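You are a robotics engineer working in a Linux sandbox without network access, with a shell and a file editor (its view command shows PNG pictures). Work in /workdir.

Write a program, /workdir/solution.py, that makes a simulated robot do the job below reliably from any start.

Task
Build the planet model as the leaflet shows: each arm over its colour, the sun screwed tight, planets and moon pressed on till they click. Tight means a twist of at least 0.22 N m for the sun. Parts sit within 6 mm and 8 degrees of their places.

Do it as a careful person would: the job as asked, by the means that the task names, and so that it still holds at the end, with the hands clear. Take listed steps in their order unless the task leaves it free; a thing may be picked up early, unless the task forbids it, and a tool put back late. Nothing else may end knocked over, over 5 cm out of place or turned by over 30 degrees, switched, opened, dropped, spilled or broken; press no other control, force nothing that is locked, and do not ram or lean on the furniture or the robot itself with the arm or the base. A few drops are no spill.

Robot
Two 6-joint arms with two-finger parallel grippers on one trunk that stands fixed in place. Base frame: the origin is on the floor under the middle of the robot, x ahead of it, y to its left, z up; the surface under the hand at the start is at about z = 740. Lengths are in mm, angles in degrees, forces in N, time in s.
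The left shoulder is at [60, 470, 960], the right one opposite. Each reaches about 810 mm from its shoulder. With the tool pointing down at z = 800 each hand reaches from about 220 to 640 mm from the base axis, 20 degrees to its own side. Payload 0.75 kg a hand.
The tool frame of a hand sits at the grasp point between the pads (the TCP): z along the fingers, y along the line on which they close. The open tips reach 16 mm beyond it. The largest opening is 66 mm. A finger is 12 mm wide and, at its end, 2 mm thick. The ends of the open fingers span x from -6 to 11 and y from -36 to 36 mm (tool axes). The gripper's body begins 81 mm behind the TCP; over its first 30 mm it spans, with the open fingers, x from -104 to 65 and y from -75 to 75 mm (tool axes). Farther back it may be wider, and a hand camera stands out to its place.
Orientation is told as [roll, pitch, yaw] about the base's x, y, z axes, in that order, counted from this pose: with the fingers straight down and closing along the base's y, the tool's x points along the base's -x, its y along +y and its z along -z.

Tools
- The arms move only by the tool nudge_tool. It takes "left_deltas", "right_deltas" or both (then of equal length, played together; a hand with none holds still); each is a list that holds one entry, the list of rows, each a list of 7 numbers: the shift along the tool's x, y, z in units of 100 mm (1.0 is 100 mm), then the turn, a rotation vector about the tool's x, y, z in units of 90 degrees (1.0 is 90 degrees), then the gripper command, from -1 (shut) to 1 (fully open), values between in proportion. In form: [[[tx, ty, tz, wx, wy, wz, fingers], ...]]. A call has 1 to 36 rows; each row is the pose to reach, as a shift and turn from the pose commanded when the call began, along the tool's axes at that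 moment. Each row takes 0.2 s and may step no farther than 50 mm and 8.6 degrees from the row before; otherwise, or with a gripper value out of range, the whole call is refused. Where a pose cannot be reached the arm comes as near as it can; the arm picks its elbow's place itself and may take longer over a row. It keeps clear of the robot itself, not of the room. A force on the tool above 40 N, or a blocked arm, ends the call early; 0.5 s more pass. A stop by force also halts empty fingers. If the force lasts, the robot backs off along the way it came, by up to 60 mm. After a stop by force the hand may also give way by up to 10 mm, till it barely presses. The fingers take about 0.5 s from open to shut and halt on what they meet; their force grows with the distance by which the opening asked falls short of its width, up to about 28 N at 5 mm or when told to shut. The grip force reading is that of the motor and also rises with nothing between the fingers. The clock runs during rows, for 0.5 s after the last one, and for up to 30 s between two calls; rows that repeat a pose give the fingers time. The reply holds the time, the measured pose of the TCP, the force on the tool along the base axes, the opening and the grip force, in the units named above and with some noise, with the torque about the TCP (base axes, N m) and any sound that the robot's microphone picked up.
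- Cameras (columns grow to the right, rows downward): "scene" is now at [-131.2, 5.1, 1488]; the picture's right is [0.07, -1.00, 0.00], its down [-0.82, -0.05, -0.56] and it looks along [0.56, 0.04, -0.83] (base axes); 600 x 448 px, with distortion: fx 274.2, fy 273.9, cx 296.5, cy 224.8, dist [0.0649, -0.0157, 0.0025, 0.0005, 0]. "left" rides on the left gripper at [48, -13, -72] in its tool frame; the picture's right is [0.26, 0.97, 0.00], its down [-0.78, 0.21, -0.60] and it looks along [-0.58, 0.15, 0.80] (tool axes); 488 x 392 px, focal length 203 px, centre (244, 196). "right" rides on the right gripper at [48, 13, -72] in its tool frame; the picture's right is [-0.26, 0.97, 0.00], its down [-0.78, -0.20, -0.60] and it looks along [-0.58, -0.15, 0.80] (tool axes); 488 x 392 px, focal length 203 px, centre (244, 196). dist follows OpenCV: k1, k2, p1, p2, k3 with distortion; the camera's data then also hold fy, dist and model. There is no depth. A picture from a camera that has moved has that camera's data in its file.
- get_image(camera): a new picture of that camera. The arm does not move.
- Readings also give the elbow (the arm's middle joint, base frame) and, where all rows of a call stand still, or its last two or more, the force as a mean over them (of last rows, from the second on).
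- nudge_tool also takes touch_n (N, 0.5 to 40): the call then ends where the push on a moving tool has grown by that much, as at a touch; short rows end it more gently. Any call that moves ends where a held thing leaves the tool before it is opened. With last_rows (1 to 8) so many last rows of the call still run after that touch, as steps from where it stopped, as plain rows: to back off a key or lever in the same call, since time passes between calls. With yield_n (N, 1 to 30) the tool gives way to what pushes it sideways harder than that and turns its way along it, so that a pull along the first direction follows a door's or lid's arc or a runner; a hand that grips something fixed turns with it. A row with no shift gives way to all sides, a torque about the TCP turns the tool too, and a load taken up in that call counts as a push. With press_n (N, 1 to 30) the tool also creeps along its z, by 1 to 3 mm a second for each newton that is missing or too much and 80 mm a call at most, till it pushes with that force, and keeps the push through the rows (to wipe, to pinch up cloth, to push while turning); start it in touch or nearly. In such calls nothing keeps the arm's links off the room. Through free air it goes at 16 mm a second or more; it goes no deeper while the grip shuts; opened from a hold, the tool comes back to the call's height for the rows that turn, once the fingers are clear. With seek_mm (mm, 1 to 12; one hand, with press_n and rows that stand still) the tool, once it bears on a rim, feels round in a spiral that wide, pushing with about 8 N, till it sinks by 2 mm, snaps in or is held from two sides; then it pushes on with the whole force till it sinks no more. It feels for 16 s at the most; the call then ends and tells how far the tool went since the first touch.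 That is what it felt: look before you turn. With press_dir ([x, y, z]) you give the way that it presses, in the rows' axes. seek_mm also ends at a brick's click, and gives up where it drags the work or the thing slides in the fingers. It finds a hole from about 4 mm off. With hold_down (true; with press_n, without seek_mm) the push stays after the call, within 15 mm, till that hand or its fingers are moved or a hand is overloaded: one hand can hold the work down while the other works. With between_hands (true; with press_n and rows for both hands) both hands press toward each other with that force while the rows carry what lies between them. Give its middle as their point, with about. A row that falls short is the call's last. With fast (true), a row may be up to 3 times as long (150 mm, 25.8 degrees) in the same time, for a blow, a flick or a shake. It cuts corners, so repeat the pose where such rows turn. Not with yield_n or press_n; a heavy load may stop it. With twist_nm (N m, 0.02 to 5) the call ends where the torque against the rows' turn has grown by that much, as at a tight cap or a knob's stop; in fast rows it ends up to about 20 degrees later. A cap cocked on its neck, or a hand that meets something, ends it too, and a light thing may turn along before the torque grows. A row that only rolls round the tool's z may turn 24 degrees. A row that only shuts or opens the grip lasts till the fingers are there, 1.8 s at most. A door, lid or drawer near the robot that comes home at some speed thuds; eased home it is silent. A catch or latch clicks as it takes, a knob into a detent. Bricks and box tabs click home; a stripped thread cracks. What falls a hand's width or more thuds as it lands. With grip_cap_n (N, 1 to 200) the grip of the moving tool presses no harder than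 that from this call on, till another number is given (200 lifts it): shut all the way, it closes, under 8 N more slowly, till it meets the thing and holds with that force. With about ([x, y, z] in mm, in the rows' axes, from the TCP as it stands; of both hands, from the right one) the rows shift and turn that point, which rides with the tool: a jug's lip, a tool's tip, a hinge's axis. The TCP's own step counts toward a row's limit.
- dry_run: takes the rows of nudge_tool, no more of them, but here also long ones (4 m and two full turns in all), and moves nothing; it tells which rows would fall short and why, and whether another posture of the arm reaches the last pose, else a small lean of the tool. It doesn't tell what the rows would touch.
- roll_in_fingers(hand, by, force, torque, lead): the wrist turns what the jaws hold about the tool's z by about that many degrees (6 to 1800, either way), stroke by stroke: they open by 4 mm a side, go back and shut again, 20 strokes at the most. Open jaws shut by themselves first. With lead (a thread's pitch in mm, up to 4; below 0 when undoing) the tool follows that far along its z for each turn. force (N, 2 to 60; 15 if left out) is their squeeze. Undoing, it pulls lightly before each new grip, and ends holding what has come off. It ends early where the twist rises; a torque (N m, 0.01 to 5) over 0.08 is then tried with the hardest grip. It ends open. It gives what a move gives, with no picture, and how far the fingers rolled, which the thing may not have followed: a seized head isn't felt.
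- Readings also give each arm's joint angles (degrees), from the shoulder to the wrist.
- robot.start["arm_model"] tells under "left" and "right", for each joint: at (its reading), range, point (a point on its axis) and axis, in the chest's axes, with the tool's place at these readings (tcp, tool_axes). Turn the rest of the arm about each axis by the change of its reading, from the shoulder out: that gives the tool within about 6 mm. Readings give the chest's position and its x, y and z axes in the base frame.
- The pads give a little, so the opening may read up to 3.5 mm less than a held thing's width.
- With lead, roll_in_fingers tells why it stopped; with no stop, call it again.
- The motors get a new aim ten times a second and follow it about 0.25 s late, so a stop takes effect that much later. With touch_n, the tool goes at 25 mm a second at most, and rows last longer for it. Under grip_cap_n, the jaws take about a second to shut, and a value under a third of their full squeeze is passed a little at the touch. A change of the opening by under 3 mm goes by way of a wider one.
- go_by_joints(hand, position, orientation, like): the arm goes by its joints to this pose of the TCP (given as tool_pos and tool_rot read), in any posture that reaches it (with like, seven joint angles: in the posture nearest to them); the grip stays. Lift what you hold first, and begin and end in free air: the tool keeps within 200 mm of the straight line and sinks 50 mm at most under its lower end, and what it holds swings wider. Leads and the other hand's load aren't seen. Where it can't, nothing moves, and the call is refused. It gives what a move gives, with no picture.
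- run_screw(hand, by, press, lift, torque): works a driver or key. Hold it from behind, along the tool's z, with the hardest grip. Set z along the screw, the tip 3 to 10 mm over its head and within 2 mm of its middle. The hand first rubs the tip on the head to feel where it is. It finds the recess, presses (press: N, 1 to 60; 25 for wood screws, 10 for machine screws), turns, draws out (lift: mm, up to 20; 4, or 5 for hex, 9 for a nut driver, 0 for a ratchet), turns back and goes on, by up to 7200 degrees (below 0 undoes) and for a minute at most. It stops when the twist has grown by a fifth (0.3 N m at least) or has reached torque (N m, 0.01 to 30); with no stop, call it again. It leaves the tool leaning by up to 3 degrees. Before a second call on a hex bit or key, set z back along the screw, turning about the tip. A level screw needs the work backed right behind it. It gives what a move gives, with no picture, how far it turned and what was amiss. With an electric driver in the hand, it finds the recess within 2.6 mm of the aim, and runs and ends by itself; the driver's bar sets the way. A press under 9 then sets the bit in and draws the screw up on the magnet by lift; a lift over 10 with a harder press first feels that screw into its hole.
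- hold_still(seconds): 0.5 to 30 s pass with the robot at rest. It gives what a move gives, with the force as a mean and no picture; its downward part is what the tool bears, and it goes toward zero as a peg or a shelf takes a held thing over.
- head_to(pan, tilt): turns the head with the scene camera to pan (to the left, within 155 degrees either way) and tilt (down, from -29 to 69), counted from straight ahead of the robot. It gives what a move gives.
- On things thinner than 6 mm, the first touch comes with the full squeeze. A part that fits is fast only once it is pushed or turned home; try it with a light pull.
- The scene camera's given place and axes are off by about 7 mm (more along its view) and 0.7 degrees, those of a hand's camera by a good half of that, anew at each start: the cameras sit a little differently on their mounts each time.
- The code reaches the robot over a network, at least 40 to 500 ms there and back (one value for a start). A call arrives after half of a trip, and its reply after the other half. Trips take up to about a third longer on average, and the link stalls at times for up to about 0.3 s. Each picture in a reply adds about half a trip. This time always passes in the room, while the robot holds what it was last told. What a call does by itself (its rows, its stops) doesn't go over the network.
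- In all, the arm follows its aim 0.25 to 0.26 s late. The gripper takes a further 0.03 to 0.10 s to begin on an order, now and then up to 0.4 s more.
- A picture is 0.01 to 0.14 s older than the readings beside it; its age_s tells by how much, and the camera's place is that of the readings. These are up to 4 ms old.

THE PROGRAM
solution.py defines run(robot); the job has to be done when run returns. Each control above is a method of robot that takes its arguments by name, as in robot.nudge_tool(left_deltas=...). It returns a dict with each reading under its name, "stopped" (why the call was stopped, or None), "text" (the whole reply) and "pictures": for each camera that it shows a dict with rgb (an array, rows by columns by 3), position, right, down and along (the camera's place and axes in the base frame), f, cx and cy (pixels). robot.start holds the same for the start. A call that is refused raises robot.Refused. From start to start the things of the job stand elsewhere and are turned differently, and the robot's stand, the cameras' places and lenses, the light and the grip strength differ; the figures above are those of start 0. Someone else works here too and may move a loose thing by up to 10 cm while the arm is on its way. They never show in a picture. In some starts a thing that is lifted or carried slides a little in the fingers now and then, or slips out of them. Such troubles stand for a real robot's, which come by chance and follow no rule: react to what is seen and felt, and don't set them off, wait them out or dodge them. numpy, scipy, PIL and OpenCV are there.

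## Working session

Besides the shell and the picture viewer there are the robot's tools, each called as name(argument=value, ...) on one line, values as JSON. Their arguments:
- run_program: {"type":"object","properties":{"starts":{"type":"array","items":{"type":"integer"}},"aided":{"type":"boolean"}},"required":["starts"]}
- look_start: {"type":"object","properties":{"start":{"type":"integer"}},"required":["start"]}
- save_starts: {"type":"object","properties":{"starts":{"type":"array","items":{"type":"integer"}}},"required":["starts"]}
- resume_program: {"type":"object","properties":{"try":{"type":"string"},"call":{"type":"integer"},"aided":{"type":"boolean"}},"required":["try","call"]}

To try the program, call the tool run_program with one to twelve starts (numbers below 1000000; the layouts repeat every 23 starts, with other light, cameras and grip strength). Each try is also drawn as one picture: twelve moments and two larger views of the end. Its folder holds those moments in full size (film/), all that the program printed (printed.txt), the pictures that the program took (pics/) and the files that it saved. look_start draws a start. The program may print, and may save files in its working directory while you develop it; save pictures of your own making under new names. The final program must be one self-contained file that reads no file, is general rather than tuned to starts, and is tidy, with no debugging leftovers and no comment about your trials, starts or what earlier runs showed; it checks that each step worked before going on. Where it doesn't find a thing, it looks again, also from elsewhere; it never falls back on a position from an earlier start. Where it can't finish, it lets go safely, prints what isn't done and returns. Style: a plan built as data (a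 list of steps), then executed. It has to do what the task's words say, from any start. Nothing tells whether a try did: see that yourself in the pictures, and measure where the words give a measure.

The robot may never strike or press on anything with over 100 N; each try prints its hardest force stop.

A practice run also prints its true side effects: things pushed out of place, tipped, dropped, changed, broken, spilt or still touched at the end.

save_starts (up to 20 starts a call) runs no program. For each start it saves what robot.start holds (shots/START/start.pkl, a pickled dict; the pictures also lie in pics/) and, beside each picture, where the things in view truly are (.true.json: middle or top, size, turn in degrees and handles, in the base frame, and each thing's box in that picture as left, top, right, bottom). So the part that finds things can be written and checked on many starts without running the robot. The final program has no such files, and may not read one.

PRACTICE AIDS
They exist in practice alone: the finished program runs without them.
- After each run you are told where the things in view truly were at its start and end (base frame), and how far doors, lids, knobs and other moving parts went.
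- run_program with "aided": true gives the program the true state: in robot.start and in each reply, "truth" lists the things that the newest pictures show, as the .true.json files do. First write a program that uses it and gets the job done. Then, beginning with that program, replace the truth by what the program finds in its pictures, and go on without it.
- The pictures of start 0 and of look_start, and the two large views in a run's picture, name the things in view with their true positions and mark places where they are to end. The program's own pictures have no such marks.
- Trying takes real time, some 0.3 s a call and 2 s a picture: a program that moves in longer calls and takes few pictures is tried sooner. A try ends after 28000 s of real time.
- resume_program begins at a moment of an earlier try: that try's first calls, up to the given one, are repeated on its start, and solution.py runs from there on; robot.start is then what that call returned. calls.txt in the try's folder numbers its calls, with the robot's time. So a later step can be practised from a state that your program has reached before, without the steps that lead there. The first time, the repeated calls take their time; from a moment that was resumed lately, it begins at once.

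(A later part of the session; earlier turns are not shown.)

```bash
cd /workdir; cat src/50_world.py src/55_sight.py
```

```text
# ------------------------------------------------------- room to move about

def convex(corners):
    """Half-spaces and surface points of the hull of some corners."""
    hull = ConvexHull(corners)
    planes = np.unique(hull.equations.round(4), axis=0)
    ends = hull.points[hull.simplices]
    points = [a + (b - a) * s for a, b in zip(ends.reshape(-1, 3), np.roll(ends, 1, 1).reshape(-1, 3))
              for s in np.linspace(0, 1, 2 + int(norm(b - a) / 22))]
    return planes, np.unique(np.round(points, 1), axis=0)


# A finger, with y counted outward from its pad, and the rest of the hand.
FINGER = convex(np.vstack([box((-2.5, 7.5), (0, 2.5), (16.3,)), box((-20, 25), (0, 28), (-35,)),
                           box((-25, 31), (0, 30), (-52,)), box((-25, 30), (10, 32), (-81,))]))
PAD_MIDDLE = 2.5
HAND_BODY = [convex(b) for b in (box((-32, 24), (-75, 75), (-110, -81)),
                                 np.vstack([box((38, 57), (-25, 25), (-65,)), box((24, 68), (-25, 25), (-100, -82))]),
                                 box((-104, -32), (-30, 30), (-150, -85)),
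                                 box((-35, 35), (-35, 35), (-230, -110)))]
BODY_POINTS = np.vstack([points for _, points in HAND_BODY])


def finger_points(points, opening):
    one = points + EY * opening / 2
    return one, one * [1, -1, 1]


def depth_outside(points, planes):
    return (points @ planes[:, :3].T + planes[:, 3]).max(-1)


class Floor:
    """A height map of whatever lies on the table."""

    X0, X1, Y0, Y1, CELL = 100., 1000., -800., 800., 2.5

    def __init__(self):
        self.grid = table_grid(self.X0, self.X1, self.Y0, self.Y1, self.CELL)
        self.height = self.grid[..., 2].copy()

    def cells(self, points):
        cell = np.round((np.asarray(points)[..., :2] - [self.X0, self.Y0]) / self.CELL).astype('i4')
        return np.clip(cell, 0, np.array(self.height.shape[::-1], 'i4') - 1)

    def __call__(self, points):
        cell = self.cells(points)
        return self.height[cell[..., 1], cell[..., 0]]

    def lay(self, points):
        """Sets the ground under a convex shape to the shape's top."""
        cv2.fillConvexPoly(self.height, cv2.convexHull(self.cells(points)), float(points[:, 2].max()))

    def under(self, other):
        """This ground with another height map on top of it."""
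        floor = copy(self)
        floor.height = np.maximum(self.height, other)
        return floor


def clutter_heights(scene, floor, dial):
    """How high the big things about may be: up to where the scene camera sees wood behind them."""
    ground = floor.grid[::4, ::4]
    levels = np.arange(0, 340, 10.)
    uv = scene.project(ground[:, :, None] + levels[:, None] * EZ)
    u, v = np.where(scene.inside(uv)[..., None], uv, 0).astype(int).transpose(3, 0, 1, 2)
    clear = scene.bare_wood()[v, u] & (u > 0)
    heights = np.where(clear.any(-1), levels[clear.argmax(-1)], levels[-1])
    heights[norm(ground[..., :2] - dial.p[:2], axis=-1) < 125] = 0
    heights[ground[..., 0] < 260] = 0
    heights = cv2.morphologyEx(heights, cv2.MORPH_OPEN, np.ones((5, 5)))
    heights = cv2.dilate(cv2.morphologyEx(heights, cv2.MORPH_CLOSE, np.ones((5, 5))), np.ones((2, 2)))
    return TABLE + cv2.resize(heights, floor.height.shape[::-1], interpolation=cv2.INTER_NEAREST)


class Room:
    """Obstacles as a height map and balls (x, y, z, radius)."""

    def __init__(self, floor, balls):
        self.floor, self.balls = floor, balls

    def hand_gaps(self, tool, opening):
        """Clearance of a hand from the floor and from the balls."""
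        points = tool(np.vstack([*finger_points(FINGER[1], opening), BODY_POINTS]))
        low = (points[:, 2] - self.floor(points)).min()
        local = tool.inverse()(self.balls[:, :3])
        near = norm(local + EZ * 90, axis=1) < 190
        if not near.any():
            return low, 50.
        local, radii = local[near], self.balls[near, 3]
        mirrored = np.c_[local[:, 0], abs(local[:, 1]) - opening / 2, local[:, 2]]
        gaps = [depth_outside(mirrored, FINGER[0])] + [depth_outside(local, p) for p, _ in HAND_BODY]
        return low, (np.min(gaps, 0) - radii).min()

    def ball_gaps(self, balls):
        low = (balls[:, 2] - balls[:, 3] - self.floor(balls)).min()
        return low, (cdist(balls[:, :3], self.balls[:, :3]) - balls[:, 3:] - self.balls[:, 3]).min()

    def clearance(self, arm, q, opening, load=None):
        """Least clearance of hand, forearm and a load given as balls in the tool's frame."""
        tool, points, _ = arm.chain(q)
        balls = np.c_[np.linspace(points[2], points[3], 6), np.full(6, 45.)]
        if load is not None:
            balls = np.vstack([balls, tool.carry(load)])
        return min(*self.hand_gaps(tool, opening), *self.ball_gaps(balls))

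    def route(self, arm, start, goal, opening, load=None, margin=22.):
        """Joint vectors from start to goal along the lowest way that passes over everything."""
        ends = [self.clearance(arm, q, opening, load) - 2 for q in (start, goal)]
        best, best_legs = -15, None
        for height in (0, 820, 860, 900, 940, 980, 1030, 1090):
            for pulls in ((0, 0), (.6, .6), (0, .6), (.6, 0)):
                legs = [start, *raised(arm, start, height, pulls[0]), *raised(arm, goal, height, pulls[1])[::-1], goal]
                spare = np.inf
                for q in np.vstack([np.linspace(a, b, 2 + int(abs((b - a) * JOINT_SCALE).max() / 14))
                                    for a, b in zip(legs, legs[1:])]):
                    wanted = min(margin, *(gap + .12 * norm((q - end) * JOINT_SCALE)
                                           for gap, end in zip(ends, (start, goal))))
                    spare = min(spare, self.clearance(arm, q, opening, load) - wanted)
                    if spare <= best:
                        break
                if spare > best:
                    best, best_legs = spare, legs[1:]
                if best >= 0:
                    return best_legs
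        if best_legs is None:
            raise Trouble(f'no free way for the {arm.side} hand')
        return best_legs


def raised(arm, q, height, pull):
    """Joint vectors that lift the tool to a height, drawing it in by pull and as reach demands."""
    tool, steps = arm.forward(q), []
    inward = unit((arm.base.p - tool.p) * [1, 1, 0])
    rise = max(height - tool.p[2], 0)
    for lift in np.linspace(0, rise, 1 + int(np.ceil(rise / 45)))[1:]:
        goal = tool + lift * (EZ + pull * inward)
        wrist = goal.p - goal.R[:, 2] * HAND - arm.base.p
        excess = norm(wrist[:2]) - np.sqrt(max(WRIST_REACH ** 2 - wrist[2] ** 2, 0))
        q = np.clip(arm.inverse(goal + inward * max(excess, 0)), JOINT_LOW, JOINT_HIGH)
        steps.append(q)
    return steps


# ------------------------------------------------------------ seeing a part
# A paint is a few clusters of (redness, warmth, brightness): their middles, then their spreads.

PAINTS = {
    'wood': [(.121, .45, 4.8, .024, .05, .22), (.149, .52, 4.4, .023, .06, .35)],
    'yellow': [(-.048, .80, 4.9, .035, .12, .23), (-.114, 1.16, 4.4, .042, .15, .40)],
    'orange': [(.273, .60, 4.7, .034, .10, .23), (.270, .77, 4.5, .033, .08, .30),
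               (.317, .94, 4.0, .052, .15, .31)],
    'red': [(.827, .53, 3.9, .132, .12, .34), (.729, .27, 4.5, .150, .06, .24)],
    'blue': [(-.065, -.03, 4.5, .177, .19, .46), (-.198, -.32, 4.4, .080, .06, .31)],
    'green': [(-.387, .44, 4.7, .070, .06, .25), (-.333, .57, 4.2, .160, .09, .31)],
    'grey': [(.096, .26, 4.2, .026, .07, .30), (.058, .12, 4.7, .018, .04, .26)],
    'white': [(.060, .19, 5.1, .017, .04, .24), (.079, .32, 4.5, .026, .06, .25)],
    'cream': [(.041, .35, 5.1, .015, .04, .25)],
    'brass': [(.020, .85, 4.5, .053, .11, .40), (.012, 1.46, 3.6, .055, .20, .23)],
    'gold': [(-.126, 1.46, 4.5, .098, .37, .42), (-.405, 2.32, 4.2, .100, .24, .25)],
    'night': [(.063, -.18, 4.2, .028, .08, .21)],
}
CLUSTERS = np.vstack(list(PAINTS.values()))
CLUSTER_PAINT = np.array([name for name, clusters in PAINTS.items() for _ in clusters])
LOOK_ALIKE = ({'grey', 'white', 'cream'}, {'yellow', 'brass', 'gold'})


def likeness(rgb, paint):
    """From -1 for what is surely not this paint to 1 for what surely is."""
    traits = np.log(rgb + 6) @ np.array([[1, 0, 1 / 3], [-1.35, 1, 1 / 3], [.35, -1, 1 / 3]], 'f4')
    middles, weights = CLUSTERS[:, :3], 1 / (2.6 * CLUSTERS[:, 3:] ** 2)
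    density = (np.concatenate([traits, -traits * traits], -1) @ np.c_[2 * weights * middles, weights].T.astype('f4')
               - ((weights * middles ** 2).sum(1) + np.log(CLUSTERS[:, 3:]).sum(1)).astype('f4'))
    kin = next((group for group in LOOK_ALIKE if paint in group), {paint})
    handicap = np.array([99 if name in kin else 2 * (name != 'wood') for name in CLUSTER_PAINT], 'f4')
    other = np.maximum((density - handicap).max(-1), -1)
    return np.tanh((density[..., CLUSTER_PAINT == paint].max(-1) - other) / 3)


def silhouettes(view, solids, pose):
    """For each solid in front of the camera: the corners of its outline, in space and in the picture."""
    eye, shapes = pose.inverse()(view.pose.p), []
    for solid in solids:
        if np.isscalar(solid):
            near = min(solid / norm(eye), .9)
            solid = rim(solid * np.sqrt(1 - near ** 2), solid * near, 40) @ aligning(EZ, unit(eye)).T
        local = view.pose.inverse()(pose(solid))
        if local[:, 2].min() > 12:
            uv = local[:, :2] / local[:, 2:] * view.focal + view.centre
            order = cv2.convexHull(uv.astype('f4'), returnPoints=False)[:, 0]
            shapes.append((solid[order], uv[order], local[order, 2]))
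    return shapes


def outline(view, part, pose):
    """Visible points of a part's outline: their places on it, outward normals, and which rim its bore."""
    shapes = silhouettes(view, part.solids, pose)
    bored = part.hole is not None and pose.inverse()(view.pose.p)[2] > part.hole[0, 2] + 20
    bores = silhouettes(view, [part.hole], pose) if bored else []
    rows = [np.zeros((0, 6))]
    for k, (corners, uv, depth) in enumerate(shapes + bores):
        sides = np.roll(uv, -1, 0) - uv
        lengths = norm(sides, axis=1)
        ends = np.cumsum(lengths)
        at = np.linspace(0, ends[-1], int(np.clip(ends[-1] / 2.5, 8, 70)), endpoint=False)
        i = np.minimum(np.searchsorted(ends, at, 'right'), len(uv) - 1)
        j, share = (i + 1) % len(uv), 1 - (ends[i] - at) / np.maximum(lengths[i], 1e-6)
        spots = uv[i] + sides[i] * share[:, None]
        share = share * depth[i] / (share * depth[i] + (1 - share) * depth[j])
        points = corners[i] + (corners[j] - corners[i]) * share[:, None]
        keep, bore = view.shows(pose(points)), k >= len(shapes)
        for other in shapes[:k] + shapes[k + 1:] if not bore else []:
            normals = unit(np.roll(other[1], -1, 0) - other[1])[:, ::-1] * [1, -1]
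            keep &= ((spots[:, None] - other[1]) * normals).sum(2).max(1) > 1.5
        normals = unit(sides[i])[:, ::-1] * ([-1, 1] if bore else [1, -1])
        rows.append(np.c_[points, normals, np.full(len(at), bore)][keep])
    rows = np.vstack(rows)
    return rows[:, :3], rows[:, 3:5], rows[:, 5] > 0


def trace_part(view, part, pose, reach):
    """Looks for the part's edge within reach (mm) of its outline: points, normals, offsets, success."""
    points, normals, bore = outline(view, part, pose)
    if not len(points):
        return points, normals, np.zeros(0), bore
    width = np.clip(round(reach * view.focal[0] / norm(pose.p - view.pose.p)), 2, 14)
    steps, row = np.arange(-width - 3, width + 3.01, .5), np.arange(len(points))[:, None]
    lines = view.project(pose(points))[:, None] + normals[:, None] * steps[:, None]
    strip = sum(view.colours(lines + normals[:, None, ::-1] * [k, -k]) for k in (-.8, 0, .8)) / 3
    level = np.where(bore[:, None], 3 * np.log(strip.sum(2) + 20), likeness(strip, part.paint))
    level[sample(view.free, lines, cv2.INTER_NEAREST) == 0] = np.nan
    step = sum(level[:, 6 - k:-6 - k] - level[:, 6 + k:len(steps) - 6 + k] for k in (2, 4, 6)) / 3
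    step = np.nan_to_num(step) * (1 - .3 * (steps[6:-6] / width) ** 2)
    window = step.argmax(1)[:, None] + np.arange(3, 10)
    sharp = (norm(strip[row, window + 1] - strip[row, window - 1], axis=2) + 1e-3) ** 4
    return points, normals, (sharp * steps[window]).sum(1) / sharp.sum(1), step.max(1) > .6


def refit(part, pose, views, spread, reaches=(7, 4, 2, 1.2)):
    """Fits a part's pose to its outline; spread tells how far it may shift (mm) and turn (degrees).

    Returns the pose and the share of its visible outline that agrees with the pictures.
    """
    scale, start = np.r_[spread[:3], rad(spread[3:])], pose
    x, agreement = np.zeros(6), 0

    def placed(x):
        return Pose(start.p + (x * scale)[:3], turn((x * scale)[3:]) @ start.R)

    for reach in reaches:
        slopes, gaps, count = [], [], 12
        for view in views:
            points, normals, offsets, good = trace_part(view, part, pose, reach)
            here = view.project(pose(points[good]))
            slopes.append(np.transpose([((view.project(placed(x + d / 100)(points[good])) - here)
                                         * normals[good]).sum(1) * 100 for d in np.eye(6)]))
            gaps.append(offsets[good])
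            count += len(points)
        if sum(map(len, gaps)) < 8:
            return start, 0
        slopes, gaps, change = np.vstack(slopes), np.concatenate(gaps), np.zeros(6)
        for size in np.geomspace(2 * reach, .5 + reach / 6, 6):
            weighted = slopes.T / (1 + ((gaps - slopes @ change) / size) ** 2) ** 2
            change = np.linalg.solve(weighted @ slopes + np.eye(6), weighted @ gaps - x)
        x = x + change
        pose, agreement = placed(x), (abs(gaps - slopes @ change) < 1.1).sum() / count
    return pose, agreement


WORK_AREA = (220, 880, -660, 660)


def best_views(views, part, pose, count=4):
    """The views that show the most of a part, from nearest."""
    points = pose(np.vstack([part.balls[part.balls[:, 2] < 8, :3], rim(part.radius, 0, 8)]))
    merits = np.array([view.shows(points).mean() ** 2 / norm(pose.p - view.pose.p) for view in views])
    return [views[i] for i in np.argsort(-merits)[:count] if merits[i] > .45 * merits.max() > 0]


def overhead(views, grid, measure):
    """The mean of measure(view, pixels) over a level grid, the nearer views counting more."""
    total, weights = np.zeros(grid.shape[:2], 'f4'), np.full(grid.shape[:2], .03, 'f4')
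    for view in views:
        coarse = grid[::8, ::8]
        rows, columns = np.nonzero(view.shows(coarse) & (norm(coarse - view.pose.p, axis=2) < 460))
        if len(rows):
            patch = np.s_[8 * rows.min():8 * rows.max() + 8, 8 * columns.min():8 * columns.max() + 8]
            distance = norm(grid[patch] - view.pose.p, axis=2)
            weight = view.shows(grid[patch]) * (view.pose.p[2] - grid[0, 0, 2]) * 200 ** 2 / distance ** 3
            total[patch] += weight * measure(view, view.project(grid[patch]))
            weights[patch] += weight
    return total / weights


def best_matches(evidence, grid, stencils, count):
    """The best places and yaws for some stencils, given as (yaw, picture) and centred on the origin."""
    scores = np.array([cv2.filter2D(evidence, -1, stencil, borderType=cv2.BORDER_CONSTANT)
                       for _, stencil in stencils])
    score, found = scores.max(0), []
    for _ in range(count):
        at = np.unravel_index(score.argmax(), score.shape)
        found.append(Pose(grid[at], rot_z(stencils[scores[(..., *at)].argmax()][0])))
        score[norm(grid - grid[at], axis=2) < 14] = -9
    return found


def footprint(part, yaw):
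    """A stencil of 2 mm cells: plus on the part as seen from above, minus on a band about it."""
    shapes = [rim(part.radius, 0)] if part.foot else [solid @ rot_z(yaw).T for solid in part.solids]
    half = int(max(norm(shape[:, :2], axis=1).max() for shape in shapes) / 2) + 12
    inside = np.zeros((2 * half + 1,) * 2, 'u1')
    for shape in shapes:
        cv2.fillConvexPoly(inside, cv2.convexHull(np.round(shape[:, :2] / 2 + half).astype('i4')), 1)
    away = 2 * cv2.distanceTransform(1 - inside, cv2.DIST_L2, 5)
    band = (away > 2 + part.radius / 4) & (away < 7 + part.radius / 2)
    if part.kind == 'ring':
        cv2.circle(inside, (half, half), 8, 0, -1)
    return (inside / inside.sum() - band / band.sum()).astype('f4')


def guesses(part, views, area, taken):
    """Likely poses of a part in an area of the table, away from the balls that are taken."""
    height = {'arm': 7, 'collar': 11, 'ring': 17}.get(part.kind, part.foot)
    grid = table_grid(*area, 2, TABLE + height)
    evidence = overhead(views, grid, lambda view, uv: likeness(view.colours(uv), part.paint) + 1)
    for x, y, _, radius in taken:
        at = np.round((np.array([x, y]) - grid[0, 0, :2]) / 2).astype(int)
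        cv2.circle(evidence, at.tolist(), int(radius / 2 + 2), 0, -1)
    yaws = rad(np.arange(0, 360, 4)) if part.kind == 'arm' else [0]
    found = best_matches(evidence, grid, [(yaw, footprint(part, yaw)) for yaw in yaws], 4)
    return [pose - EZ * {'arm': 4, 'collar': 8, 'ring': 2}.get(part.kind, 0) for pose in found]


def painted(view, part, pose):
    """How much of a ball's paint shows where its socket and ledge would stick out, in pixels."""
    mask = np.zeros(view.free.shape, 'u1')
    for solids, value in ((part.solids[1:], 1), (part.solids[:1], 0)):
        for _, uv, _ in silhouettes(view, solids, pose):
            cv2.fillConvexPoly(mask, (uv * 8).astype('i4'), value, shift=3)
    return likeness(view.raw[(mask & view.free) > 0] * view.gain, part.paint).sum()


def lying_pose(part, centre, views):
    """The pose on its side in which a ball shows the most socket, and how much more than upright."""
    poses = [Pose(centre, rot_z(yaw) @ rot_y(tilt)) for yaw in rad(np.arange(0, 360, 10))
             for tilt in rad((58, 72, 86))]
    scores = [sum(painted(view, part, pose) for view in views) for pose in [Pose(centre)] + poses]
    return poses[np.argmax(scores[1:])], max(scores[1:]) - scores[0]


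def examine(part, guess, views, ground):
    """Fits a part that rests on the ground near a guess; returns its pose and how well it fits."""
    def judged(pose, merit):
        floors = ground(pose.p + rim(part.radius / 2, 0, 8))
        above = pose.p[2] - (part.radius if part.foot and pose.tilt > 0 else part.foot)
        amiss = max(floors.min() - above, above - floors.max(), 0) - 2
        return pose, merit - np.clip(.03 * amiss, 0, .3)

    views, shift = best_views(views, part, guess), [10, 10, 5]
    if not views:
        return guess, 0
    turning = [0, 0, 8 * (part.kind == 'arm')]
    fits = [judged(*refit(part, guess, views, shift + turning, (9, 6, 4, 2, 1.2)))]
    if part.foot and fits[0][1] > .1:
        lying, gain = lying_pose(part, fits[0][0].p, views)
        lying, merit = judged(*refit(part, lying, views, shift + [15] * 3, (5, 3, 2, 1.2)))
        fits += [(lying, merit + .03 * np.tanh(gain / 20 - 1))] * int(lying.tilt > rad(40))
    return max(fits, key=lambda fit: fit[1])


def find_boards(views):
    """The poses of the two parts boards, by their rims and their paler wood."""
    def ridges(view, uv):
        light = np.log(view.colours(uv).sum(2) + 20)
        return np.minimum(abs(cv2.GaussianBlur(light, (0, 0), .7) - cv2.GaussianBlur(light, (0, 0), 2.5)), .06)

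    grid, poses = table_grid(*WORK_AREA, 2, TABLE + BOARD), []
    evidence, cells = overhead(views, grid, ridges), table_grid(-160, 161, -160, 161, 2, 0)
    for (size, _), side in zip(BOARDS, (1, -1)):
        stencils = []
        for yaw in rad(np.arange(-10, 10.1)):
            out = (abs(cells @ rot_z(yaw))[..., :2] - size).max(2)
            edge, beside = abs(out + 2) < 5, (abs(out + 2) > 8) & (abs(out + 2) < 16)
            stencils.append((yaw, (edge / edge.sum() - beside / beside.sum()).astype('f4')))
        poses += best_matches(evidence * (side * grid[..., 1] > 0), grid, stencils, 1)
    return [pose - EZ * BOARD for pose in poses]


def board_ground(poses):
    ground = Floor()
    for pose, ((x, y), _) in zip(poses, BOARDS):
        ground.lay(pose(box((-x, x), (-y, y), (BOARD,))))
    ground.lay(poses[1](rim(16, RING_STAND)))
    return ground
```

```bash
cd /workdir; cat src/60_holds.py src/70_shop.py
```

```text
# ------------------------------------------------------ ways to hold a part

TIP = 16.3
SPINS = [Pose(R=rot_z(a)) for a in rad(np.arange(0, 360, 15))]


@dataclass
class Hold:
    """The tool's pose in a part's frame, the width that it grips and its opening on the way in."""
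    tool: Pose
    width: float
    opening: float
    cost: float = 0

    def spun(self, spin):
        return replace(self, tool=spin @ self.tool)


def hold_at(point, azimuth, lean, overlap, width, play, cost, middle=PAD_MIDDLE):
    R = leaning(azimuth, lean)
    return Hold(Pose(point - R @ [middle, 0, TIP - overlap], R), width, min(width + play, FULL_OPENING), cost)


def holds(part, for_fitting, tight):
    """Groups of holds; those of a group differ only by a spin that leaves the part's shape as it is.

    Tight holds are shallower and open less, for parts in narrow places.
    """
    groups, play = [], 9 if tight else 14
    for lean in rad(np.arange(0, 76, 3.75 if tight else 7.5)):
        cost, overlap = (lean / .7) ** 2, max((5 - 5 * np.sin(lean)) / np.cos(lean), 1.5)
        if part.kind == 'arm':
            azimuths = (30, 150, -30, -150) + (90, -90) * (tight and not for_fitting)
            groups += [[hold_at(EZ * (8 + 3 * tight), azimuth, lean, overlap, HUB_FLATS, play, cost)]
                       for azimuth in rad(azimuths)]
            continue
        if part.kind == 'collar':
            hold = hold_at(EZ * (9 + 3 * tight), 0, lean, overlap + 1, 22, play, cost)
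        elif part.kind == 'ring':
            hold = hold_at(EZ * 2, 0, lean, 5, 58, play, cost)
        elif part.kind == 'sun':
            if for_fitting and lean > 0:
                continue
            hold = hold_at(np.zeros(3), 0, lean, 9, 50, play + 2, cost, 0 if for_fitting else PAD_MIDDLE)
        else:
            overlap = min(8, part.radius - 2) * (.5 if tight else .75 if part.pose.tilt > .3 else 1)
            width = 2 * max(part.radius, *(solid[:, 0].max() for solid in part.solids[1:]))
            hold = hold_at(np.zeros(3), 0, lean, overlap, width, play, ((lean - .5) / .5) ** 2)
        groups.append([hold.spun(spin) for spin in SPINS])
        if tight and not for_fitting and part.pose.tilt > .3:
            level = [other.spun(Pose(R=part.pose.R.T)) for other in groups[-1]]
            groups += [[other] for other in level if abs(other.tool.R[2, 1]) < .75]
    return groups


def effort(arm, room, tool, opening, rises=(0, 12, 30, 60)):
    """How awkward it is to come down to a tool pose; infinite where the arm cannot."""
    qs = [arm.reach(tool)]
    if qs[0] is None:
        return np.inf
    floor, things = room.hand_gaps(tool, opening)
    for rise in rises[1:]:
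        if min(floor, things - 1) < .5 or arm.reach(tool + EZ * rise) is None:
            return np.inf
        things = min(things, room.hand_gaps(tool + EZ * rise, opening)[1])
    low = min(floor, (tool(BODY_POINTS)[:, 2] - room.floor(tool(BODY_POINTS))).min() / 4)
    q = qs[0]
    return (np.inf if min(low, things - 1) < .5 else
            6 / things + .7 / low + (q[3] / 1.1) ** 2 + (.4 / q[4]) ** 4 + (q[5] / 2.4) ** 4
            + max(arm.stretch(tool) - WRIST_REACH, 0) / 2)


def cheapest(options):
    return min(options, key=lambda option: option[0], default=(np.inf,))


def plan_transfer(arms, room, part, targets, for_fitting, tight):
    """The best (cost, arm, hold, target) to take a part from where it is to one of some (cost, pose)."""
    plans = []
    for arm in arms:
        for group in holds(part, for_fitting, tight):
            cost, hold = cheapest((effort(arm, room, part.pose @ hold.tool, hold.opening), hold) for hold in group)
            if cost < np.inf:
                spins = SPINS if len(group) > 1 else SPINS[:1]
                more, target = cheapest((price + effort(arm, room, pose @ spin @ hold.tool, hold.width + 8),
                                         pose @ spin) for price, pose in targets(arm) for spin in spins)
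                plans.append((cost + more + hold.cost, arm, hold, target))
    return cheapest(plans)


# ----------------------------------------------------------- the work place

PARKED = {'left': rad([10, -25, 115, 0, 85, 0]), 'right': rad([-10, -25, 115, 0, 85, 0])}
SURVEY = ((660, 70), (660, 260), (660, 450), (480, 480), (480, 280), (300, 480), (300, 280), (320, 60))
GOOD_FIT = .45
EASING = (15, 10.5, 6.8, 3.8, 1.8, .6, 0)


class Workshop:
    """What is known of the table, and the moves and looks that keep it so."""

    def __init__(self, robot):
        self.robot = robot
        self.arms = [Arm(robot, side) for side in SHOULDER]
        self.parts = make_parts()
        self.dial = None
        self.ground = Floor()
        self.clutter = self.ground.height + 125
        self.pegs = np.zeros((0, 4))
        self.views, self.sightings, self.dial_places = [], [], []
        self.working = None

    # ---- moving

    def room(self, without=None):
        floor = self.ground.under(self.clutter)
        floor.height = np.maximum(floor.height, np.where(
            norm(floor.grid[..., :2] - self.dial.p[:2], axis=2) < 102, self.dial.p[2], 0))
        balls = [self.pegs] + [part.placed_balls() for part in self.parts.values()
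                               if part.pose and part is not without]
        if without is not self.dial:
            balls.append(self.dial.carry(beads(EZ * 10, EZ * (STUD_TOP - 5), 5.8)))
        return Room(floor, np.vstack(balls + [[[0, 0, 0, 1]]]))

    def travel(self, arm, goal, load=None, hold=2):
        """Takes a hand over everything to a joint vector; load is the part in it and its pose there."""
        if self.working not in (None, arm):
            self.park()
        self.working = arm
        if arm.lost:
            arm.resume()
        part, balls = (load[0], load[0].placed_balls(load[1])) if load else (None, None)
        legs = self.room(part).route(arm, arm.q, goal, max(arm.opening, arm.width), balls)
        arm.follow(legs, hold=hold, step=30 if load else 44)

    def park(self):
        if self.working:
            self.travel(self.working, PARKED[self.working.side], hold=0)
            self.working = None

    # ---- looking

    def vantages(self, arm, at, distances, leans, swings=(0,), rolls=(0,)):
        """Free joint vectors from which the hand's camera looks at a point."""
        room, toward = self.room(), bearing(at - arm.base.p)
        turns = [leaning(toward + swing, lean) @ rot_z(roll)
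                 for lean in rad(leans) for swing in rad(swings) for roll in rad(rolls)]
        qs = [arm.reach(Pose(at - R @ [20, 0, distance], R), WRIST_REACH) for distance in distances for R in turns]
        return [q for q in qs if q is not None and room.clearance(arm, q, FULL_OPENING) > 25]

    def look(self, arm, q):
        if arm.opening < FULL_OPENING:
            arm.opening = FULL_OPENING
        self.travel(arm, q)
        return arm.view()

    def find_dial(self):
        """Finds the dial with the head's camera, and the big things about it."""
        for pan, tilt in ((0, 48), (15, 56), (-15, 56), (0, 64)):
            self.robot.head_to(pan=pan, tilt=tilt)
            scene = View(self.robot.get_image(camera='scene')['pictures']['scene'])
            dial, match = spot_dial(scene, [500, 0], 260, rad(np.arange(0, 360, 8)))
            if match > .55:
                self.dial, _ = fit_dial(scene, dial, True)
                return scene
        raise Trouble('the star dial is not to be seen')

    def sight_dial(self, arm, count, distances):
        """Looks at the dial from very different postures, as sightings for the calibration."""
        options = self.vantages(arm, self.dial.p, distances, (0, 12, 25, 40, 55), (-50, -25, 0, 25, 50),
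                                range(-150, 151, 50))
        chosen = [min(options, key=lambda q: norm((q - arm.q) * JOINT_SCALE))]
        while len(chosen) < count:
            chosen.append(max(options, key=lambda q: min(norm((q - c) * [1, 1, 1, .6, 1, .5]) for c in chosen)))
        for q in sorted(chosen, key=lambda q: q[5]):
            view = self.look(arm, q)
            self.views.append(view)
            dial, _ = spot_dial(view, self.dial.p, 130, self.dial.yaw + rad(np.arange(-12, 13, 4)))
            dial, count = fit_dial(view, dial, False)
            if count > 100:
                self.sightings.append((view, view.pose.inverse() @ dial, len(self.dial_places) - 1))

    def recalibrate(self):
        self.dial_places, gaps = calibrate(self.arms, self.sightings, self.dial_places)
        self.dial = self.dial_places[-1]
        for view in self.views:
            view.locate()
        log('calibrated', len(gaps), gaps.std(0) * [.4, .4, .4, .15, .15, .15], self.dial.p, deg(self.dial.yaw))

    def sweep(self, arm):
        """Looks over the arm's half of the table."""
        for x, y in SURVEY:
            at = np.array([x, y if arm.side == 'left' else -y, TABLE + 10])
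            options = (q for lean in range(0, 61, 12) for q in self.vantages(arm, at, (160, 220, 280), (lean,)))
            q = next(options, None)
            if q is not None:
                self.views.append(self.look(arm, q))

    def identify(self, wanted, views, area=WORK_AREA):
        """Finds these parts in some views; where two would share a place, the better fit has it."""
        for part in wanted:
            part.pose = None
        for batch in ([p for p in wanted if p.kind == 'arm'], [p for p in wanted if p.kind != 'arm']):
            known = [p.placed_balls()[p.balls[:, 2] < 8] for p in self.parts.values() if p.pose]
            taken = np.vstack([[[*self.dial.p, 98]]] + known)
            fits = [(*examine(part, guess, views, self.ground), part)
                    for part in batch for guess in guesses(part, views, area, taken)]
            for pose, merit, part in sorted(fits, key=lambda fit: -fit[1]):
                if merit > .35 and not part.pose and all(
                        norm(pose.p - other.pose.p) > .8 * (part.radius + other.radius)
                        for other in self.parts.values() if other.pose):
                    part.pose = pose
                    log('found', part.name, pose.p, deg([pose.yaw, pose.tilt]), round(merit, 2), truth_gap(self, part))

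    def survey(self):
        for arm in self.arms:
            arm.follow([PARKED[arm.side]])
        scene = self.find_dial()
        self.clutter = np.maximum(self.clutter, clutter_heights(scene, self.ground, self.dial))
        self.dial_places, seen = [self.dial], self.dial
        for arm in self.arms:
            self.sight_dial(arm, 9, (160, 220, 280))
            self.sweep(arm)
        self.recalibrate()
        scene.pose = self.dial @ seen.inverse() @ scene.pose
        boards = find_boards(self.views)
        self.ground = board_ground(boards)
        self.pegs = np.vstack([pose.carry(pegs) for pose, (_, pegs) in zip(boards, BOARDS)])
        self.identify(list(self.parts.values()), self.views)
        self.clutter = clutter_heights(scene, self.ground, self.dial)
        for part in self.parts.values():
            self.trim_clutter(part)

    def trim_clutter(self, part):
        """What the head's camera took for clutter close to a part is the part itself."""
        if part.pose:
            grid = self.ground.grid[..., :2]
            away = np.min([norm(grid - ball[:2], axis=2) - ball[3] for ball in part.placed_balls()[::3]], 0)
            self.clutter = np.minimum(self.clutter, TABLE + np.maximum(away - 28, 0) ** 1.3)

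    def search(self, part):
        """Looks for a part that is not where it was: round that place first, then everywhere."""
        last = part.pose.p if part.pose else None
        if last is not None:
            arm, views = min(self.arms, key=lambda arm: norm(arm.base.p - last)), []
            for spot in [np.zeros(3), *rim(85, 0, 5)]:
                at = np.array([*(last + spot)[:2], TABLE + 10])
                options = (q for lean in range(0, 61, 12) for q in self.vantages(arm, at, (160, 220, 280), (lean,)))
                views += [self.look(arm, q) for q in islice(options, 1)]
            self.identify([part], views, (last[0] - 220, last[0] + 220, last[1] - 220, last[1] + 220))
        if not part.pose:
            self.views = []
            for arm in self.arms:
                self.sweep(arm)
            self.identify([part], self.views)
        if not part.pose:
            raise Trouble(f'the {part.name} is not to be found')
        self.trim_clutter(part)

    def side_view(self, arm, part, tool):
        """A view of a part from above and beside the tool pose that is to grip it."""
        room, options = self.room(), []
        points = part.pose(np.vstack([part.balls[part.balls[:, 2] < 8, :3], rim(part.radius + 8, 0, 8)]))
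        for shift in np.vstack([rim(55, 65, 8), rim(35, 85, 8), [[0, 0, 60]]]):
            q, preview = arm.reach(tool + shift), copy(arm.last_view)
            if q is not None and room.clearance(arm, q, FULL_OPENING) > 12:
                preview.pose = (tool + shift) @ arm.mount
                rays = unit(np.array([preview.pose.p, (tool @ arm.mount).p + EZ * 25]) - part.pose.p)
                options.append((-preview.shows(points).mean() ** 2 * (.1 + norm(rays[0] - rays[1])), q))
        return [self.look(arm, cheapest(options)[1])] if options else []
```

```bash
cd /workdir; cat src/80_build.py dev/t_a.py dev/log.py dev/tr.py dev/rec.py dev/replay.py dev/fake.py
```

```text
# ------------------------------------------------------- handling the parts

class Builder(Workshop):
    """The steps of the job."""

    def plan(self, part, targets, for_fitting):
        room = self.room(part)
        plans = []
        for tight in (False, True):
            plan = plan_transfer(self.arms, room, part, targets, for_fitting, tight)
            plans.append((plan[0] + 4 * tight, *plan[1:]))
            if plan[0] < 9:
                break
        return cheapest(plans)

    def reach_down(self, arm, goal, tolerance):
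        """Dips to a free pose again and again, each time aiming off by what was amiss."""
        aim = goal
        for gain in (1, .7, .5, .4, .4, .4, .4):
            miss = arm.dip(aim, EASING)
            miss = (arm.tool.p - goal.p) @ leaning(bearing(np.cross(goal.R[:, 1], EZ)), 0)
            log('   dip', miss)
            if np.all(abs(miss) < tolerance):
                break
            aim = aim - gain * (arm.tool.p - goal.p)

    def pick(self, part, targets, for_fitting):
        """Looks at a part from close by and takes it; returns the arm, the part's pose in it and the target.

        Returns nothing if there is no hold that serves one of the targets.
        """
        for _ in range(5):
            if not part.pose:
                self.search(part)
            cost, *plan = self.plan(part, targets, for_fitting)
            if cost > (14 if for_fitting else 99):
                return None
            (arm, hold, target), before = plan, part.pose
            log('plan', part.name, arm.side, round(cost, 1), deg(arm.inverse(before @ hold.tool)).round(), deg(arm.inverse(target @ hold.tool)).round(), 'lean', round(deg(np.arccos(-hold.tool.R[2, 2]))))
            views = self.side_view(arm, part, before @ hold.tool)
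            pose, merit = examine(part, before, views, self.ground)
            if merit > .3 and norm(pose.p - before.p) < 9:
                arm.opening = hold.opening
                above = arm.inverse(before @ hold.tool + EZ * 25)
                self.travel(arm, arm.inverse(before @ hold.tool + EZ * 60), hold=0)
                arm.follow([above], hold=2, step=15)
                pose, merit = examine(part, pose, views + [arm.view()], self.ground)
            log('  seen', pose.p - before.p, deg([pose.yaw, pose.tilt]), round(merit, 2), truth_gap(self, part, pose))
            if merit < GOOD_FIT:
                self.search(part)
                continue
            part.pose = pose
            if norm(pose.p - before.p) > 8 or norm(turn_vector(pose.R @ before.R.T)) > .25:
                continue
            self.reach_down(arm, pose @ hold.tool, (2, .6, 1.5) if part.kind == 'planet' else (1.5, 1.5, 1.5))
            held = arm.tool.inverse() @ pose
            arm.grip(0)
            log('  grip', arm.width, held.p)
            if -4.5 < arm.width - hold.width < 2:
                held.p[1] = 0
                arm.glide(arm.tool + EZ * 14, 4)
                arm.glide(arm.tool + EZ * 36, hold=2)
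                return arm, self.held_pose(arm, part, held), target
            arm.grip(hold.opening)
            arm.glide(arm.tool + EZ * 50)
        raise Trouble(f'the {part.name} could not be picked up')

    def held_pose(self, arm, part, held):
        """Where a part sits in the fingers, from a picture of it."""
        view = arm.view()
        if arm.width < 2 * part.radius - 6:
            raise Trouble(f'the {part.name} slipped out of the fingers')
        turning = [2, 5, 2] if part.kind in ('arm', 'ring', 'collar') else [3, 3, 0]
        seen, merit = refit(part, held, [view.riding(view.tool)], [2, .3, 1.2] + turning, (4, 3, 2, 1.2))
        log('  held', seen.p - held.p, deg(turn_vector(seen.R @ held.R.T)), round(merit, 2))
        keep(view, part, seen, held)
        return seen if merit > .3 and part.kind == 'arm' else held

    def let_go(self, arm, rise=50):
        arm.relax()
        arm.grip(arm.width + 9)
        arm.glide(arm.tool + EZ * 12, 4)
        arm.glide(arm.tool + EZ * (rise - 12))

    # ---- making room

    def free_spots(self, part, arm, keep_out, count=5):
        """Some (cost, pose) on the bare table where a part can be put down and picked up again."""
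        room = self.room(part)
        tilts = [0] if part.pose.tilt < .3 else [0, part.pose.tilt]
        yaws = rad(np.arange(0, 360, 30)) if part.kind == 'arm' else rad([-25, 0, 25])
        spots = []
        for p in table_grid(270, 520, -520, 521, 25).reshape(-1, 3):
            reach = norm((p - arm.base.p)[:2])
            for tilt, yaw in product(tilts if 360 < reach < 570 else [], yaws):
                if not tilt and yaw and part.kind != 'arm':
                    continue
                pose = Pose(p + EZ * (part.radius if tilt else part.foot),
                            rot_z(yaw + bearing(p - arm.base.p)) @ rot_y(-tilt))
                balls = part.placed_balls(pose)
                about = (balls[::2, None, :3] + rim(part.radius + 16, 0, 8)).reshape(-1, 3)
                if room.floor(about).max() == TABLE and about[:, 0].min() > 240 and not keep_out(balls):
                    gap = room.ball_gaps(balls)[1]
                    if gap > 22:
                        spots.append((60 / gap + abs(reach - 480) / 60 + norm(p - part.pose.p) / 250 + 6 * bool(tilt), pose))
        spots.sort(key=lambda spot: spot[0])
        kinds = {}
        for cost, pose in spots:
            key = (round(deg(wrap(pose.yaw - bearing(pose.p - arm.base.p))) / 5), pose.tilt > 0)
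            kinds.setdefault(key, []).append((cost, pose))
        return [spot for same in kinds.values() for spot in same[:1 if part.kind == 'arm' else count:2]]

    def set_aside(self, part, keep_out):
        """Puts a part down on a free spot within easy reach."""
        spots = {arm: self.free_spots(part, arm, keep_out) for arm in self.arms}
        picked = self.pick(part, spots.get, False)
        if not picked:
            raise Trouble(f'the {part.name} is out of reach')
        arm, held, target = picked
        goal = target @ held.inverse()
        self.travel(arm, arm.inverse(goal + EZ * 50), (part, held), hold=0)
        arm.glide(goal + EZ * 14)
        miss = arm.dip(goal - EZ, (15, 10, 6, 4, 2.5, 1, 0), 2)
        log('  down', miss, arm.force)
        part.pose = arm.tool @ held
        self.let_go(arm)

    def in_the_way(self, balls, start, end):
        """Whether balls lie in the dial's way from start to end, or where the model will stand."""
        path = np.linspace(start[:2], end[:2], 20)
        model = [(*end[:2], 120)] + [(*end[:2] + r * rot_z(self.dial.yaw + k * np.pi / 3)[:2, 0], 35)
                                     for k, name in enumerate(ARROWS)
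                                     for r in np.linspace(60, self.parts[name + ' arm'].pins[-1][0], 4)]
        discs = np.vstack([np.c_[path, np.full(20, 112)], model])
        return (cdist(balls[:, :2], discs[:, :2]) - balls[:, 3:] - discs[:, 2]).min() < 0

    def keep_out(self, balls):
        return self.in_the_way(balls, self.dial.p, self.site)

    def choose_site(self):
        """The place in reach of both hands from above to which the dial slides with least ado."""
        floor, options = self.ground.under(self.clutter), []
        for site in table_grid(325, 380, -60, 61, 10, self.dial.p[2]).reshape(-1, 3):
            left, right = (norm((site - arm.base.p)[:2]) for arm in self.arms)
            swept = np.linspace(self.dial.p, site, 20)[2:, None] + rim(108, 0, 40)
            blocking = sum(self.in_the_way(part.placed_balls(), self.dial.p, site)
                           for part in self.parts.values() if part.pose)
            options.append((blocking + 20 * (floor(swept) > TABLE).mean() + max(left - 560, 0) / 20
                            + max(right - 550, 0) / 10 + norm(site - self.dial.p) / 500, site))
        self.site = cheapest(options)[1]
        log('site', self.site, cheapest(options)[0])

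    def clear_the_way(self):
        self.choose_site()
        for _ in range(8):
            blocking = [p for p in self.parts.values() if p.pose and self.keep_out(p.placed_balls())]
            if not blocking:
                return
            self.set_aside(min(blocking, key=lambda part: part.pose.p[0]), self.keep_out)

    def check_dial(self, view):
        """Brings the dial's pose up to date from a view of it; tells whether that was clear."""
        dial, count = fit_dial(view, self.dial, True)
        if count < 30:
            dial, _ = spot_dial(view, self.dial.p, 130, self.dial.yaw + rad(np.arange(-40, 41, 5)))
            dial, count = fit_dial(view, dial, True)
        log('  dial', count, dial.p - self.dial.p, deg(wrap(dial.yaw - self.dial.yaw)).round(2))
        if count >= 30:
            change = dial @ self.dial.inverse()
            for part in self.parts.values():
                if part.fitted:
                    part.pose = change @ part.pose
            self.dial = dial
        return count >= 30

    def slide_dial(self):
        """Draws the dial by its post to the site."""
        for _ in range(5):
            way = self.site - self.dial.p
            if norm(way) < 12:
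                break
            room, options = self.room(self.dial), []
            for arm, flat, lean, height in product(self.arms, rad(np.arange(30, 360, 60)), rad(np.arange(0, 66, 7.5)), (35, 55)):
                hold = hold_at(EZ * height, flat, lean, 12, 10, 26, 0).tool
                costs = [effort(arm, room, self.dial @ hold + way * s, 36, (0, 40, 80)) for s in np.linspace(0, 1, 11)]
                count = int(np.cumprod(np.array(costs) < 12).sum())
                if count > 1:
                    options.append((np.mean(costs[:count]) + lean - 3 * count, arm, hold, (count - 1) / 10))
            if not options:
                raise Trouble('the dial is out of reach')
            _, arm, hold, share = cheapest(options)
            log('slide', arm.side, share, deg(arm.inverse(self.dial @ hold)).round(), deg(arm.inverse(self.dial @ hold + way * share)).round())
            before = self.dial.p
            self.check_dial(self.look(arm, arm.inverse(self.dial @ hold + EZ * 85)))
            if norm(self.dial.p - before) > 10:
                continue
            arm.opening = 36
            arm.glide(self.dial @ hold + EZ * 15)
            self.reach_down(arm, self.dial @ hold, (3, 1.5, 5))
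            arm.grip(0)
            start = arm.tool
            if 6 < arm.width < 13:
                arm.glide(start + way * share, 9, force=9 * unit(way))
            self.dial = self.dial + (arm.tool.p - start.p) * [1, 1, 0]
            log('  slid', arm.width, arm.tool.p - start.p - way * share, arm.force)
            arm.relax()
            arm.grip(36)
            arm.glide(arm.tool + EZ * 85, hold=2)
            self.check_dial(arm.view())
        self.dial_places.append(self.dial)
        for arm in sorted(self.arms, key=lambda arm: arm is not self.working):
            self.sight_dial(arm, 7, (135, 180))
        self.recalibrate()

    # ---- fitting

    def fetch(self, part, target):
        """Picks a part up so that it can be fitted at target, if need be by way of a free spot."""
        for _ in range(4):
            picked = self.pick(part, lambda arm: [(0, target)], True)
            if picked:
                return picked
            self.set_aside(part, self.keep_out)
        raise Trouble(f'no hold serves to fit the {part.name}')

    def feel_in(self, arm, seat, entry, probe, doubt, catch, push=3.):
        """Pecks until the held part slips on: seat is the tool's pose when it is home.

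        A part that misses stops entry above its seat; one that goes on sinks by probe more.
        """
        grid = table_grid(-5, 5.1, -5, 5.1, .25, 0)
        belief = np.exp(-(norm(grid, axis=2) / doubt) ** 2 / 2)
        low = seat + EZ * (entry - probe)
        fix = -arm.dip(seat + EZ * (entry + 4), EASING) * [1, 1, 0]
        log('   free', -fix)
        heights = [probe + 12, probe + 7, probe + 4, *np.arange(probe + 2, 0, -1.2), 0]
        for _ in range(25):
            aim = grid.reshape(-1, 3)[cv2.GaussianBlur(belief, (0, 0), 3.5).argmax()]
            miss = arm.dip(low + aim + fix, heights, push) + aim + fix
            log('   peck', aim[:2], miss, arm.force, heard(arm))
            if miss[2] < probe - 3.5:
                return (aim + fix) * [1, 1, 0]
            fix += .5 * (aim - miss) * [1, 1, 0]
            belief *= 1 - .8 * np.exp(-(norm((grid - miss)[..., :2], axis=2) / catch) ** 4)
        raise Trouble('the part does not go on')

    def thread_on(self, name, level, colour=None):
        """Slides an arm or the collar down the post, to its level in the stack."""
        part, turned = self.parts[name], ARROWS.index(colour) * np.pi / 3 if colour else 0
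        place = Pose(EZ * (FLANGE_TOP + HUB_HEIGHT * level), rot_z(turned))
        arm, held, target = self.fetch(part, self.dial @ place)
        place = self.dial.inverse() @ target
        entry = POST_TOP - place.p[2]
        self.travel(arm, arm.inverse(self.dial @ place @ held.inverse() + EZ * (entry + 40)), (part, held))
        held = self.held_pose(arm, part, held)
        self.check_dial(arm.last_view)
        seat = self.dial @ place @ held.inverse()
        probe = min(entry, 9)
        self.feel_in(arm, seat, entry, probe, 1.2, .8)
        seat = seat + (arm.tool.p - seat.p) * [1, 1, 0]
        arm.glide(seat - EZ, 5, force=-EZ * 4, hold=1)
        log('  seat', arm.tool.p - seat.p, arm.force, heard(arm), truth_now(self, arm, part))
        part.pose, part.fitted = self.dial @ place, True
        self.let_go(arm, entry + 45)
        log('  after', truth_now(self, arm, part))


def run(robot):
    b = Builder(robot)
    b.survey(); b.clear_the_way(); b.slide_dial()
    for k, c in enumerate(('yellow', 'orange', 'red', 'blue', 'green', 'grey')): b.thread_on(c + ' arm', k, c)
    b.thread_on('brass collar', 6)
    b.park()


import pickle, time
np.set_printoptions(precision=1, suppress=True, linewidth=250)
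TRUTH = {}; KEPT = []; T0 = [time.time()]
def log(*a): print(f'{time.time() - T0[0]:4.0f}', *[np.round(x, 2) if isinstance(x, float) else x for x in a])
def heard(arm):
    import re
    t = ' '.join(l for l in arm.heard.split('\n') if re.search('sound|click|thud|crack|heard|left the|microphone', l)); arm.heard = ''; return t[:200]
def keep(view, part, seen, held): pass
def truth_gap(shop, part, pose=None):
    pose = pose or part.pose; t = TRUTH.get(part.name); d = TRUTH.get('star dial')
    if not t or not d: return ''
    tp = true_pose(part, t); td = Pose([*d['centre'][:2], 760.5], rot_z(rad(d['yaw'])))
    e = (pose.p - shop.dial.p) - (tp.p - td.p)
    return f'[err {e} tilt {t["tilt"]}]'
def truth_now(shop, arm, part):
    arm.view(); t = TRUTH.get(part.name); d = TRUTH.get('star dial')
    if not t or not d: return ''
    td = Pose([*d['centre'][:2], 760.5], rot_z(rad(d['yaw']))); r = td.inverse() @ true_pose(part, t)
    return f'[true {r.p} yaw {deg(r.yaw):.0f} tilt {t["tilt"]} dial {d["centre"]} {d["yaw"]} {d["tilt"]}]'

def true_pose(part, t):
    c = np.array(t['centre'], float); yaw = rad(t['yaw']); lo, hi = t['foot_top_z']
    if part.kind == 'arm':
        d = rot_z(yaw)[:, 0]; return Pose([*(c - (t['size'][0] / 2 - 11) * d)[:2], lo], rot_z(yaw))
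    if part.kind in ('collar', 'ring'): return Pose([*c[:2], lo], rot_z(yaw))
    return Pose(c + EZ * (part.foot - t['size'][2] / 2) * np.cos(rad(t['tilt'])), rot_z(yaw))


def _pack(r):
    r = dict(r)
    if r.get('pictures'):
        r['pictures'] = {k: dict(v, rgb=cv2.imencode('.png', np.asarray(v['rgb']))[1].tobytes()) for k, v in r['pictures'].items()}
    return r
class Recorder:
    def __init__(s, robot):
        s.robot = robot; s.start = robot.start; s.Refused = robot.Refused; s.f = open('rec.pkl', 'wb'); s.n = 0; s.last = robot.start
        pickle.dump(('start', {}, _pack(robot.start)), s.f); s.t = {}
    def __getattr__(s, name):
        def call(**kw):
            t = time.time()
            try: r = getattr(s.robot, name)(**kw)
            except s.Refused as e:
                pickle.dump((name, kw, str(e)), s.f); raise
            TRUTH.update({t['name']: t for t in r.get('truth') or []}); s.n += 1; s.last = r; s.t[name] = s.t.get(name, 0) + time.time() - t
            pickle.dump((name, kw, _pack(r)), s.f); s.f.flush()
            return r
        return call
_run = run
def run(robot):
    r = Recorder(robot); t = T0[0] = time.time()
    try: _run(r)
    finally: print('real', round(t), round(time.time() - t), {k: round(v) for k, v in r.t.items()}, 'calls', r.n)
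import pickle,cv2,numpy as np,glob
def unpack(r):
    if isinstance(r,dict) and r.get('pictures'):
        r['pictures']={k:dict(v,rgb=cv2.imdecode(np.frombuffer(v['rgb'],'u1'),1)) for k,v in r['pictures'].items()}
    return r
def load(run):
    f=open(glob.glob(f'/workdir/runs/{run}*/rec.pkl')[0],'rb');L=[]
    while True:
        try: n,kw,r=pickle.load(f);L.append((n,kw,unpack(r)))
        except (EOFError,pickle.UnpicklingError): return L
class End(BaseException): pass
class Replay:
    class Refused(Exception): pass
    def __init__(s,run,stop=None):
        s.L=load(run);s.start=s.L[0][2];s.n=0;s.stop=stop or len(s.L)-1;s.last=s.start
    def __getattr__(s,name):
        def call(**kw):
            if s.n>=s.stop: raise End()
            s.n+=1;n,k,r=s.L[s.n]
            if n!=name: print('diverged',s.n,n,name);raise End()
            if isinstance(r,str): raise s.Refused(r)
            s.last=r;return r
        return call
def things(r):
    T=r.get('truth') or {};T=T['things'] if isinstance(T,dict) and T else T
    return {t['name']+('' if t['name']!='parts board' else 'LR'[t['centre'][1]<0]):t for t in T}
# kinematic stand-in for checking plans without the simulator
import pickle,numpy as np
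from scipy.spatial.transform import Rotation
class Fake:
    class Refused(Exception): pass
    def __init__(s,m,start):
        s.m=m;s.start=pickle.load(open(f'/workdir/shots/{start}/start.pkl','rb'));s.T={k:m.read_tool(s.start,k) for k in('left','right')};s.t=0;s.n=0;s.zmin=1e9
        s.M={k:s.T[k].inverse()@m.read_camera(s.start['pictures'][k]) for k in s.T}
    def rep(s):
        r=dict(s.start,stopped=None,text='')
        for k,T in s.T.items(): r[k+'_tool_pos']=T.p;r[k+'_tool_rot']=Rotation.from_matrix(T.R@s.m.FINGERS_DOWN).as_euler('xyz',degrees=True)
        return r
    def nudge_tool(s,**kw):
        for k in s.T:
            if k+'_deltas' in kw:
                T=s.T[k]
                for d in kw[k+'_deltas'][0]:
                    d=np.array(d);s.T[k]=T@s.m.Pose(d[:3]*100,s.m.turn(d[3:6]*np.pi/2));s.t+=.2;s.zmin=min(s.zmin,s.T[k].p[2])
        s.t+=.7;return s.rep()
    def head_to(s,**kw): return s.rep()
    def go_by_joints(s,**kw): return s.rep()
    def get_image(s,camera):
        s.n+=1;p=dict(s.start['pictures'][camera])
        if camera!='scene':
            C=s.T[camera]@s.M[camera];p.update(position=C.p,right=C.R[:,0],down=C.R[:,1],along=C.R[:,2])
        return {'pictures':{camera:p}}
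```

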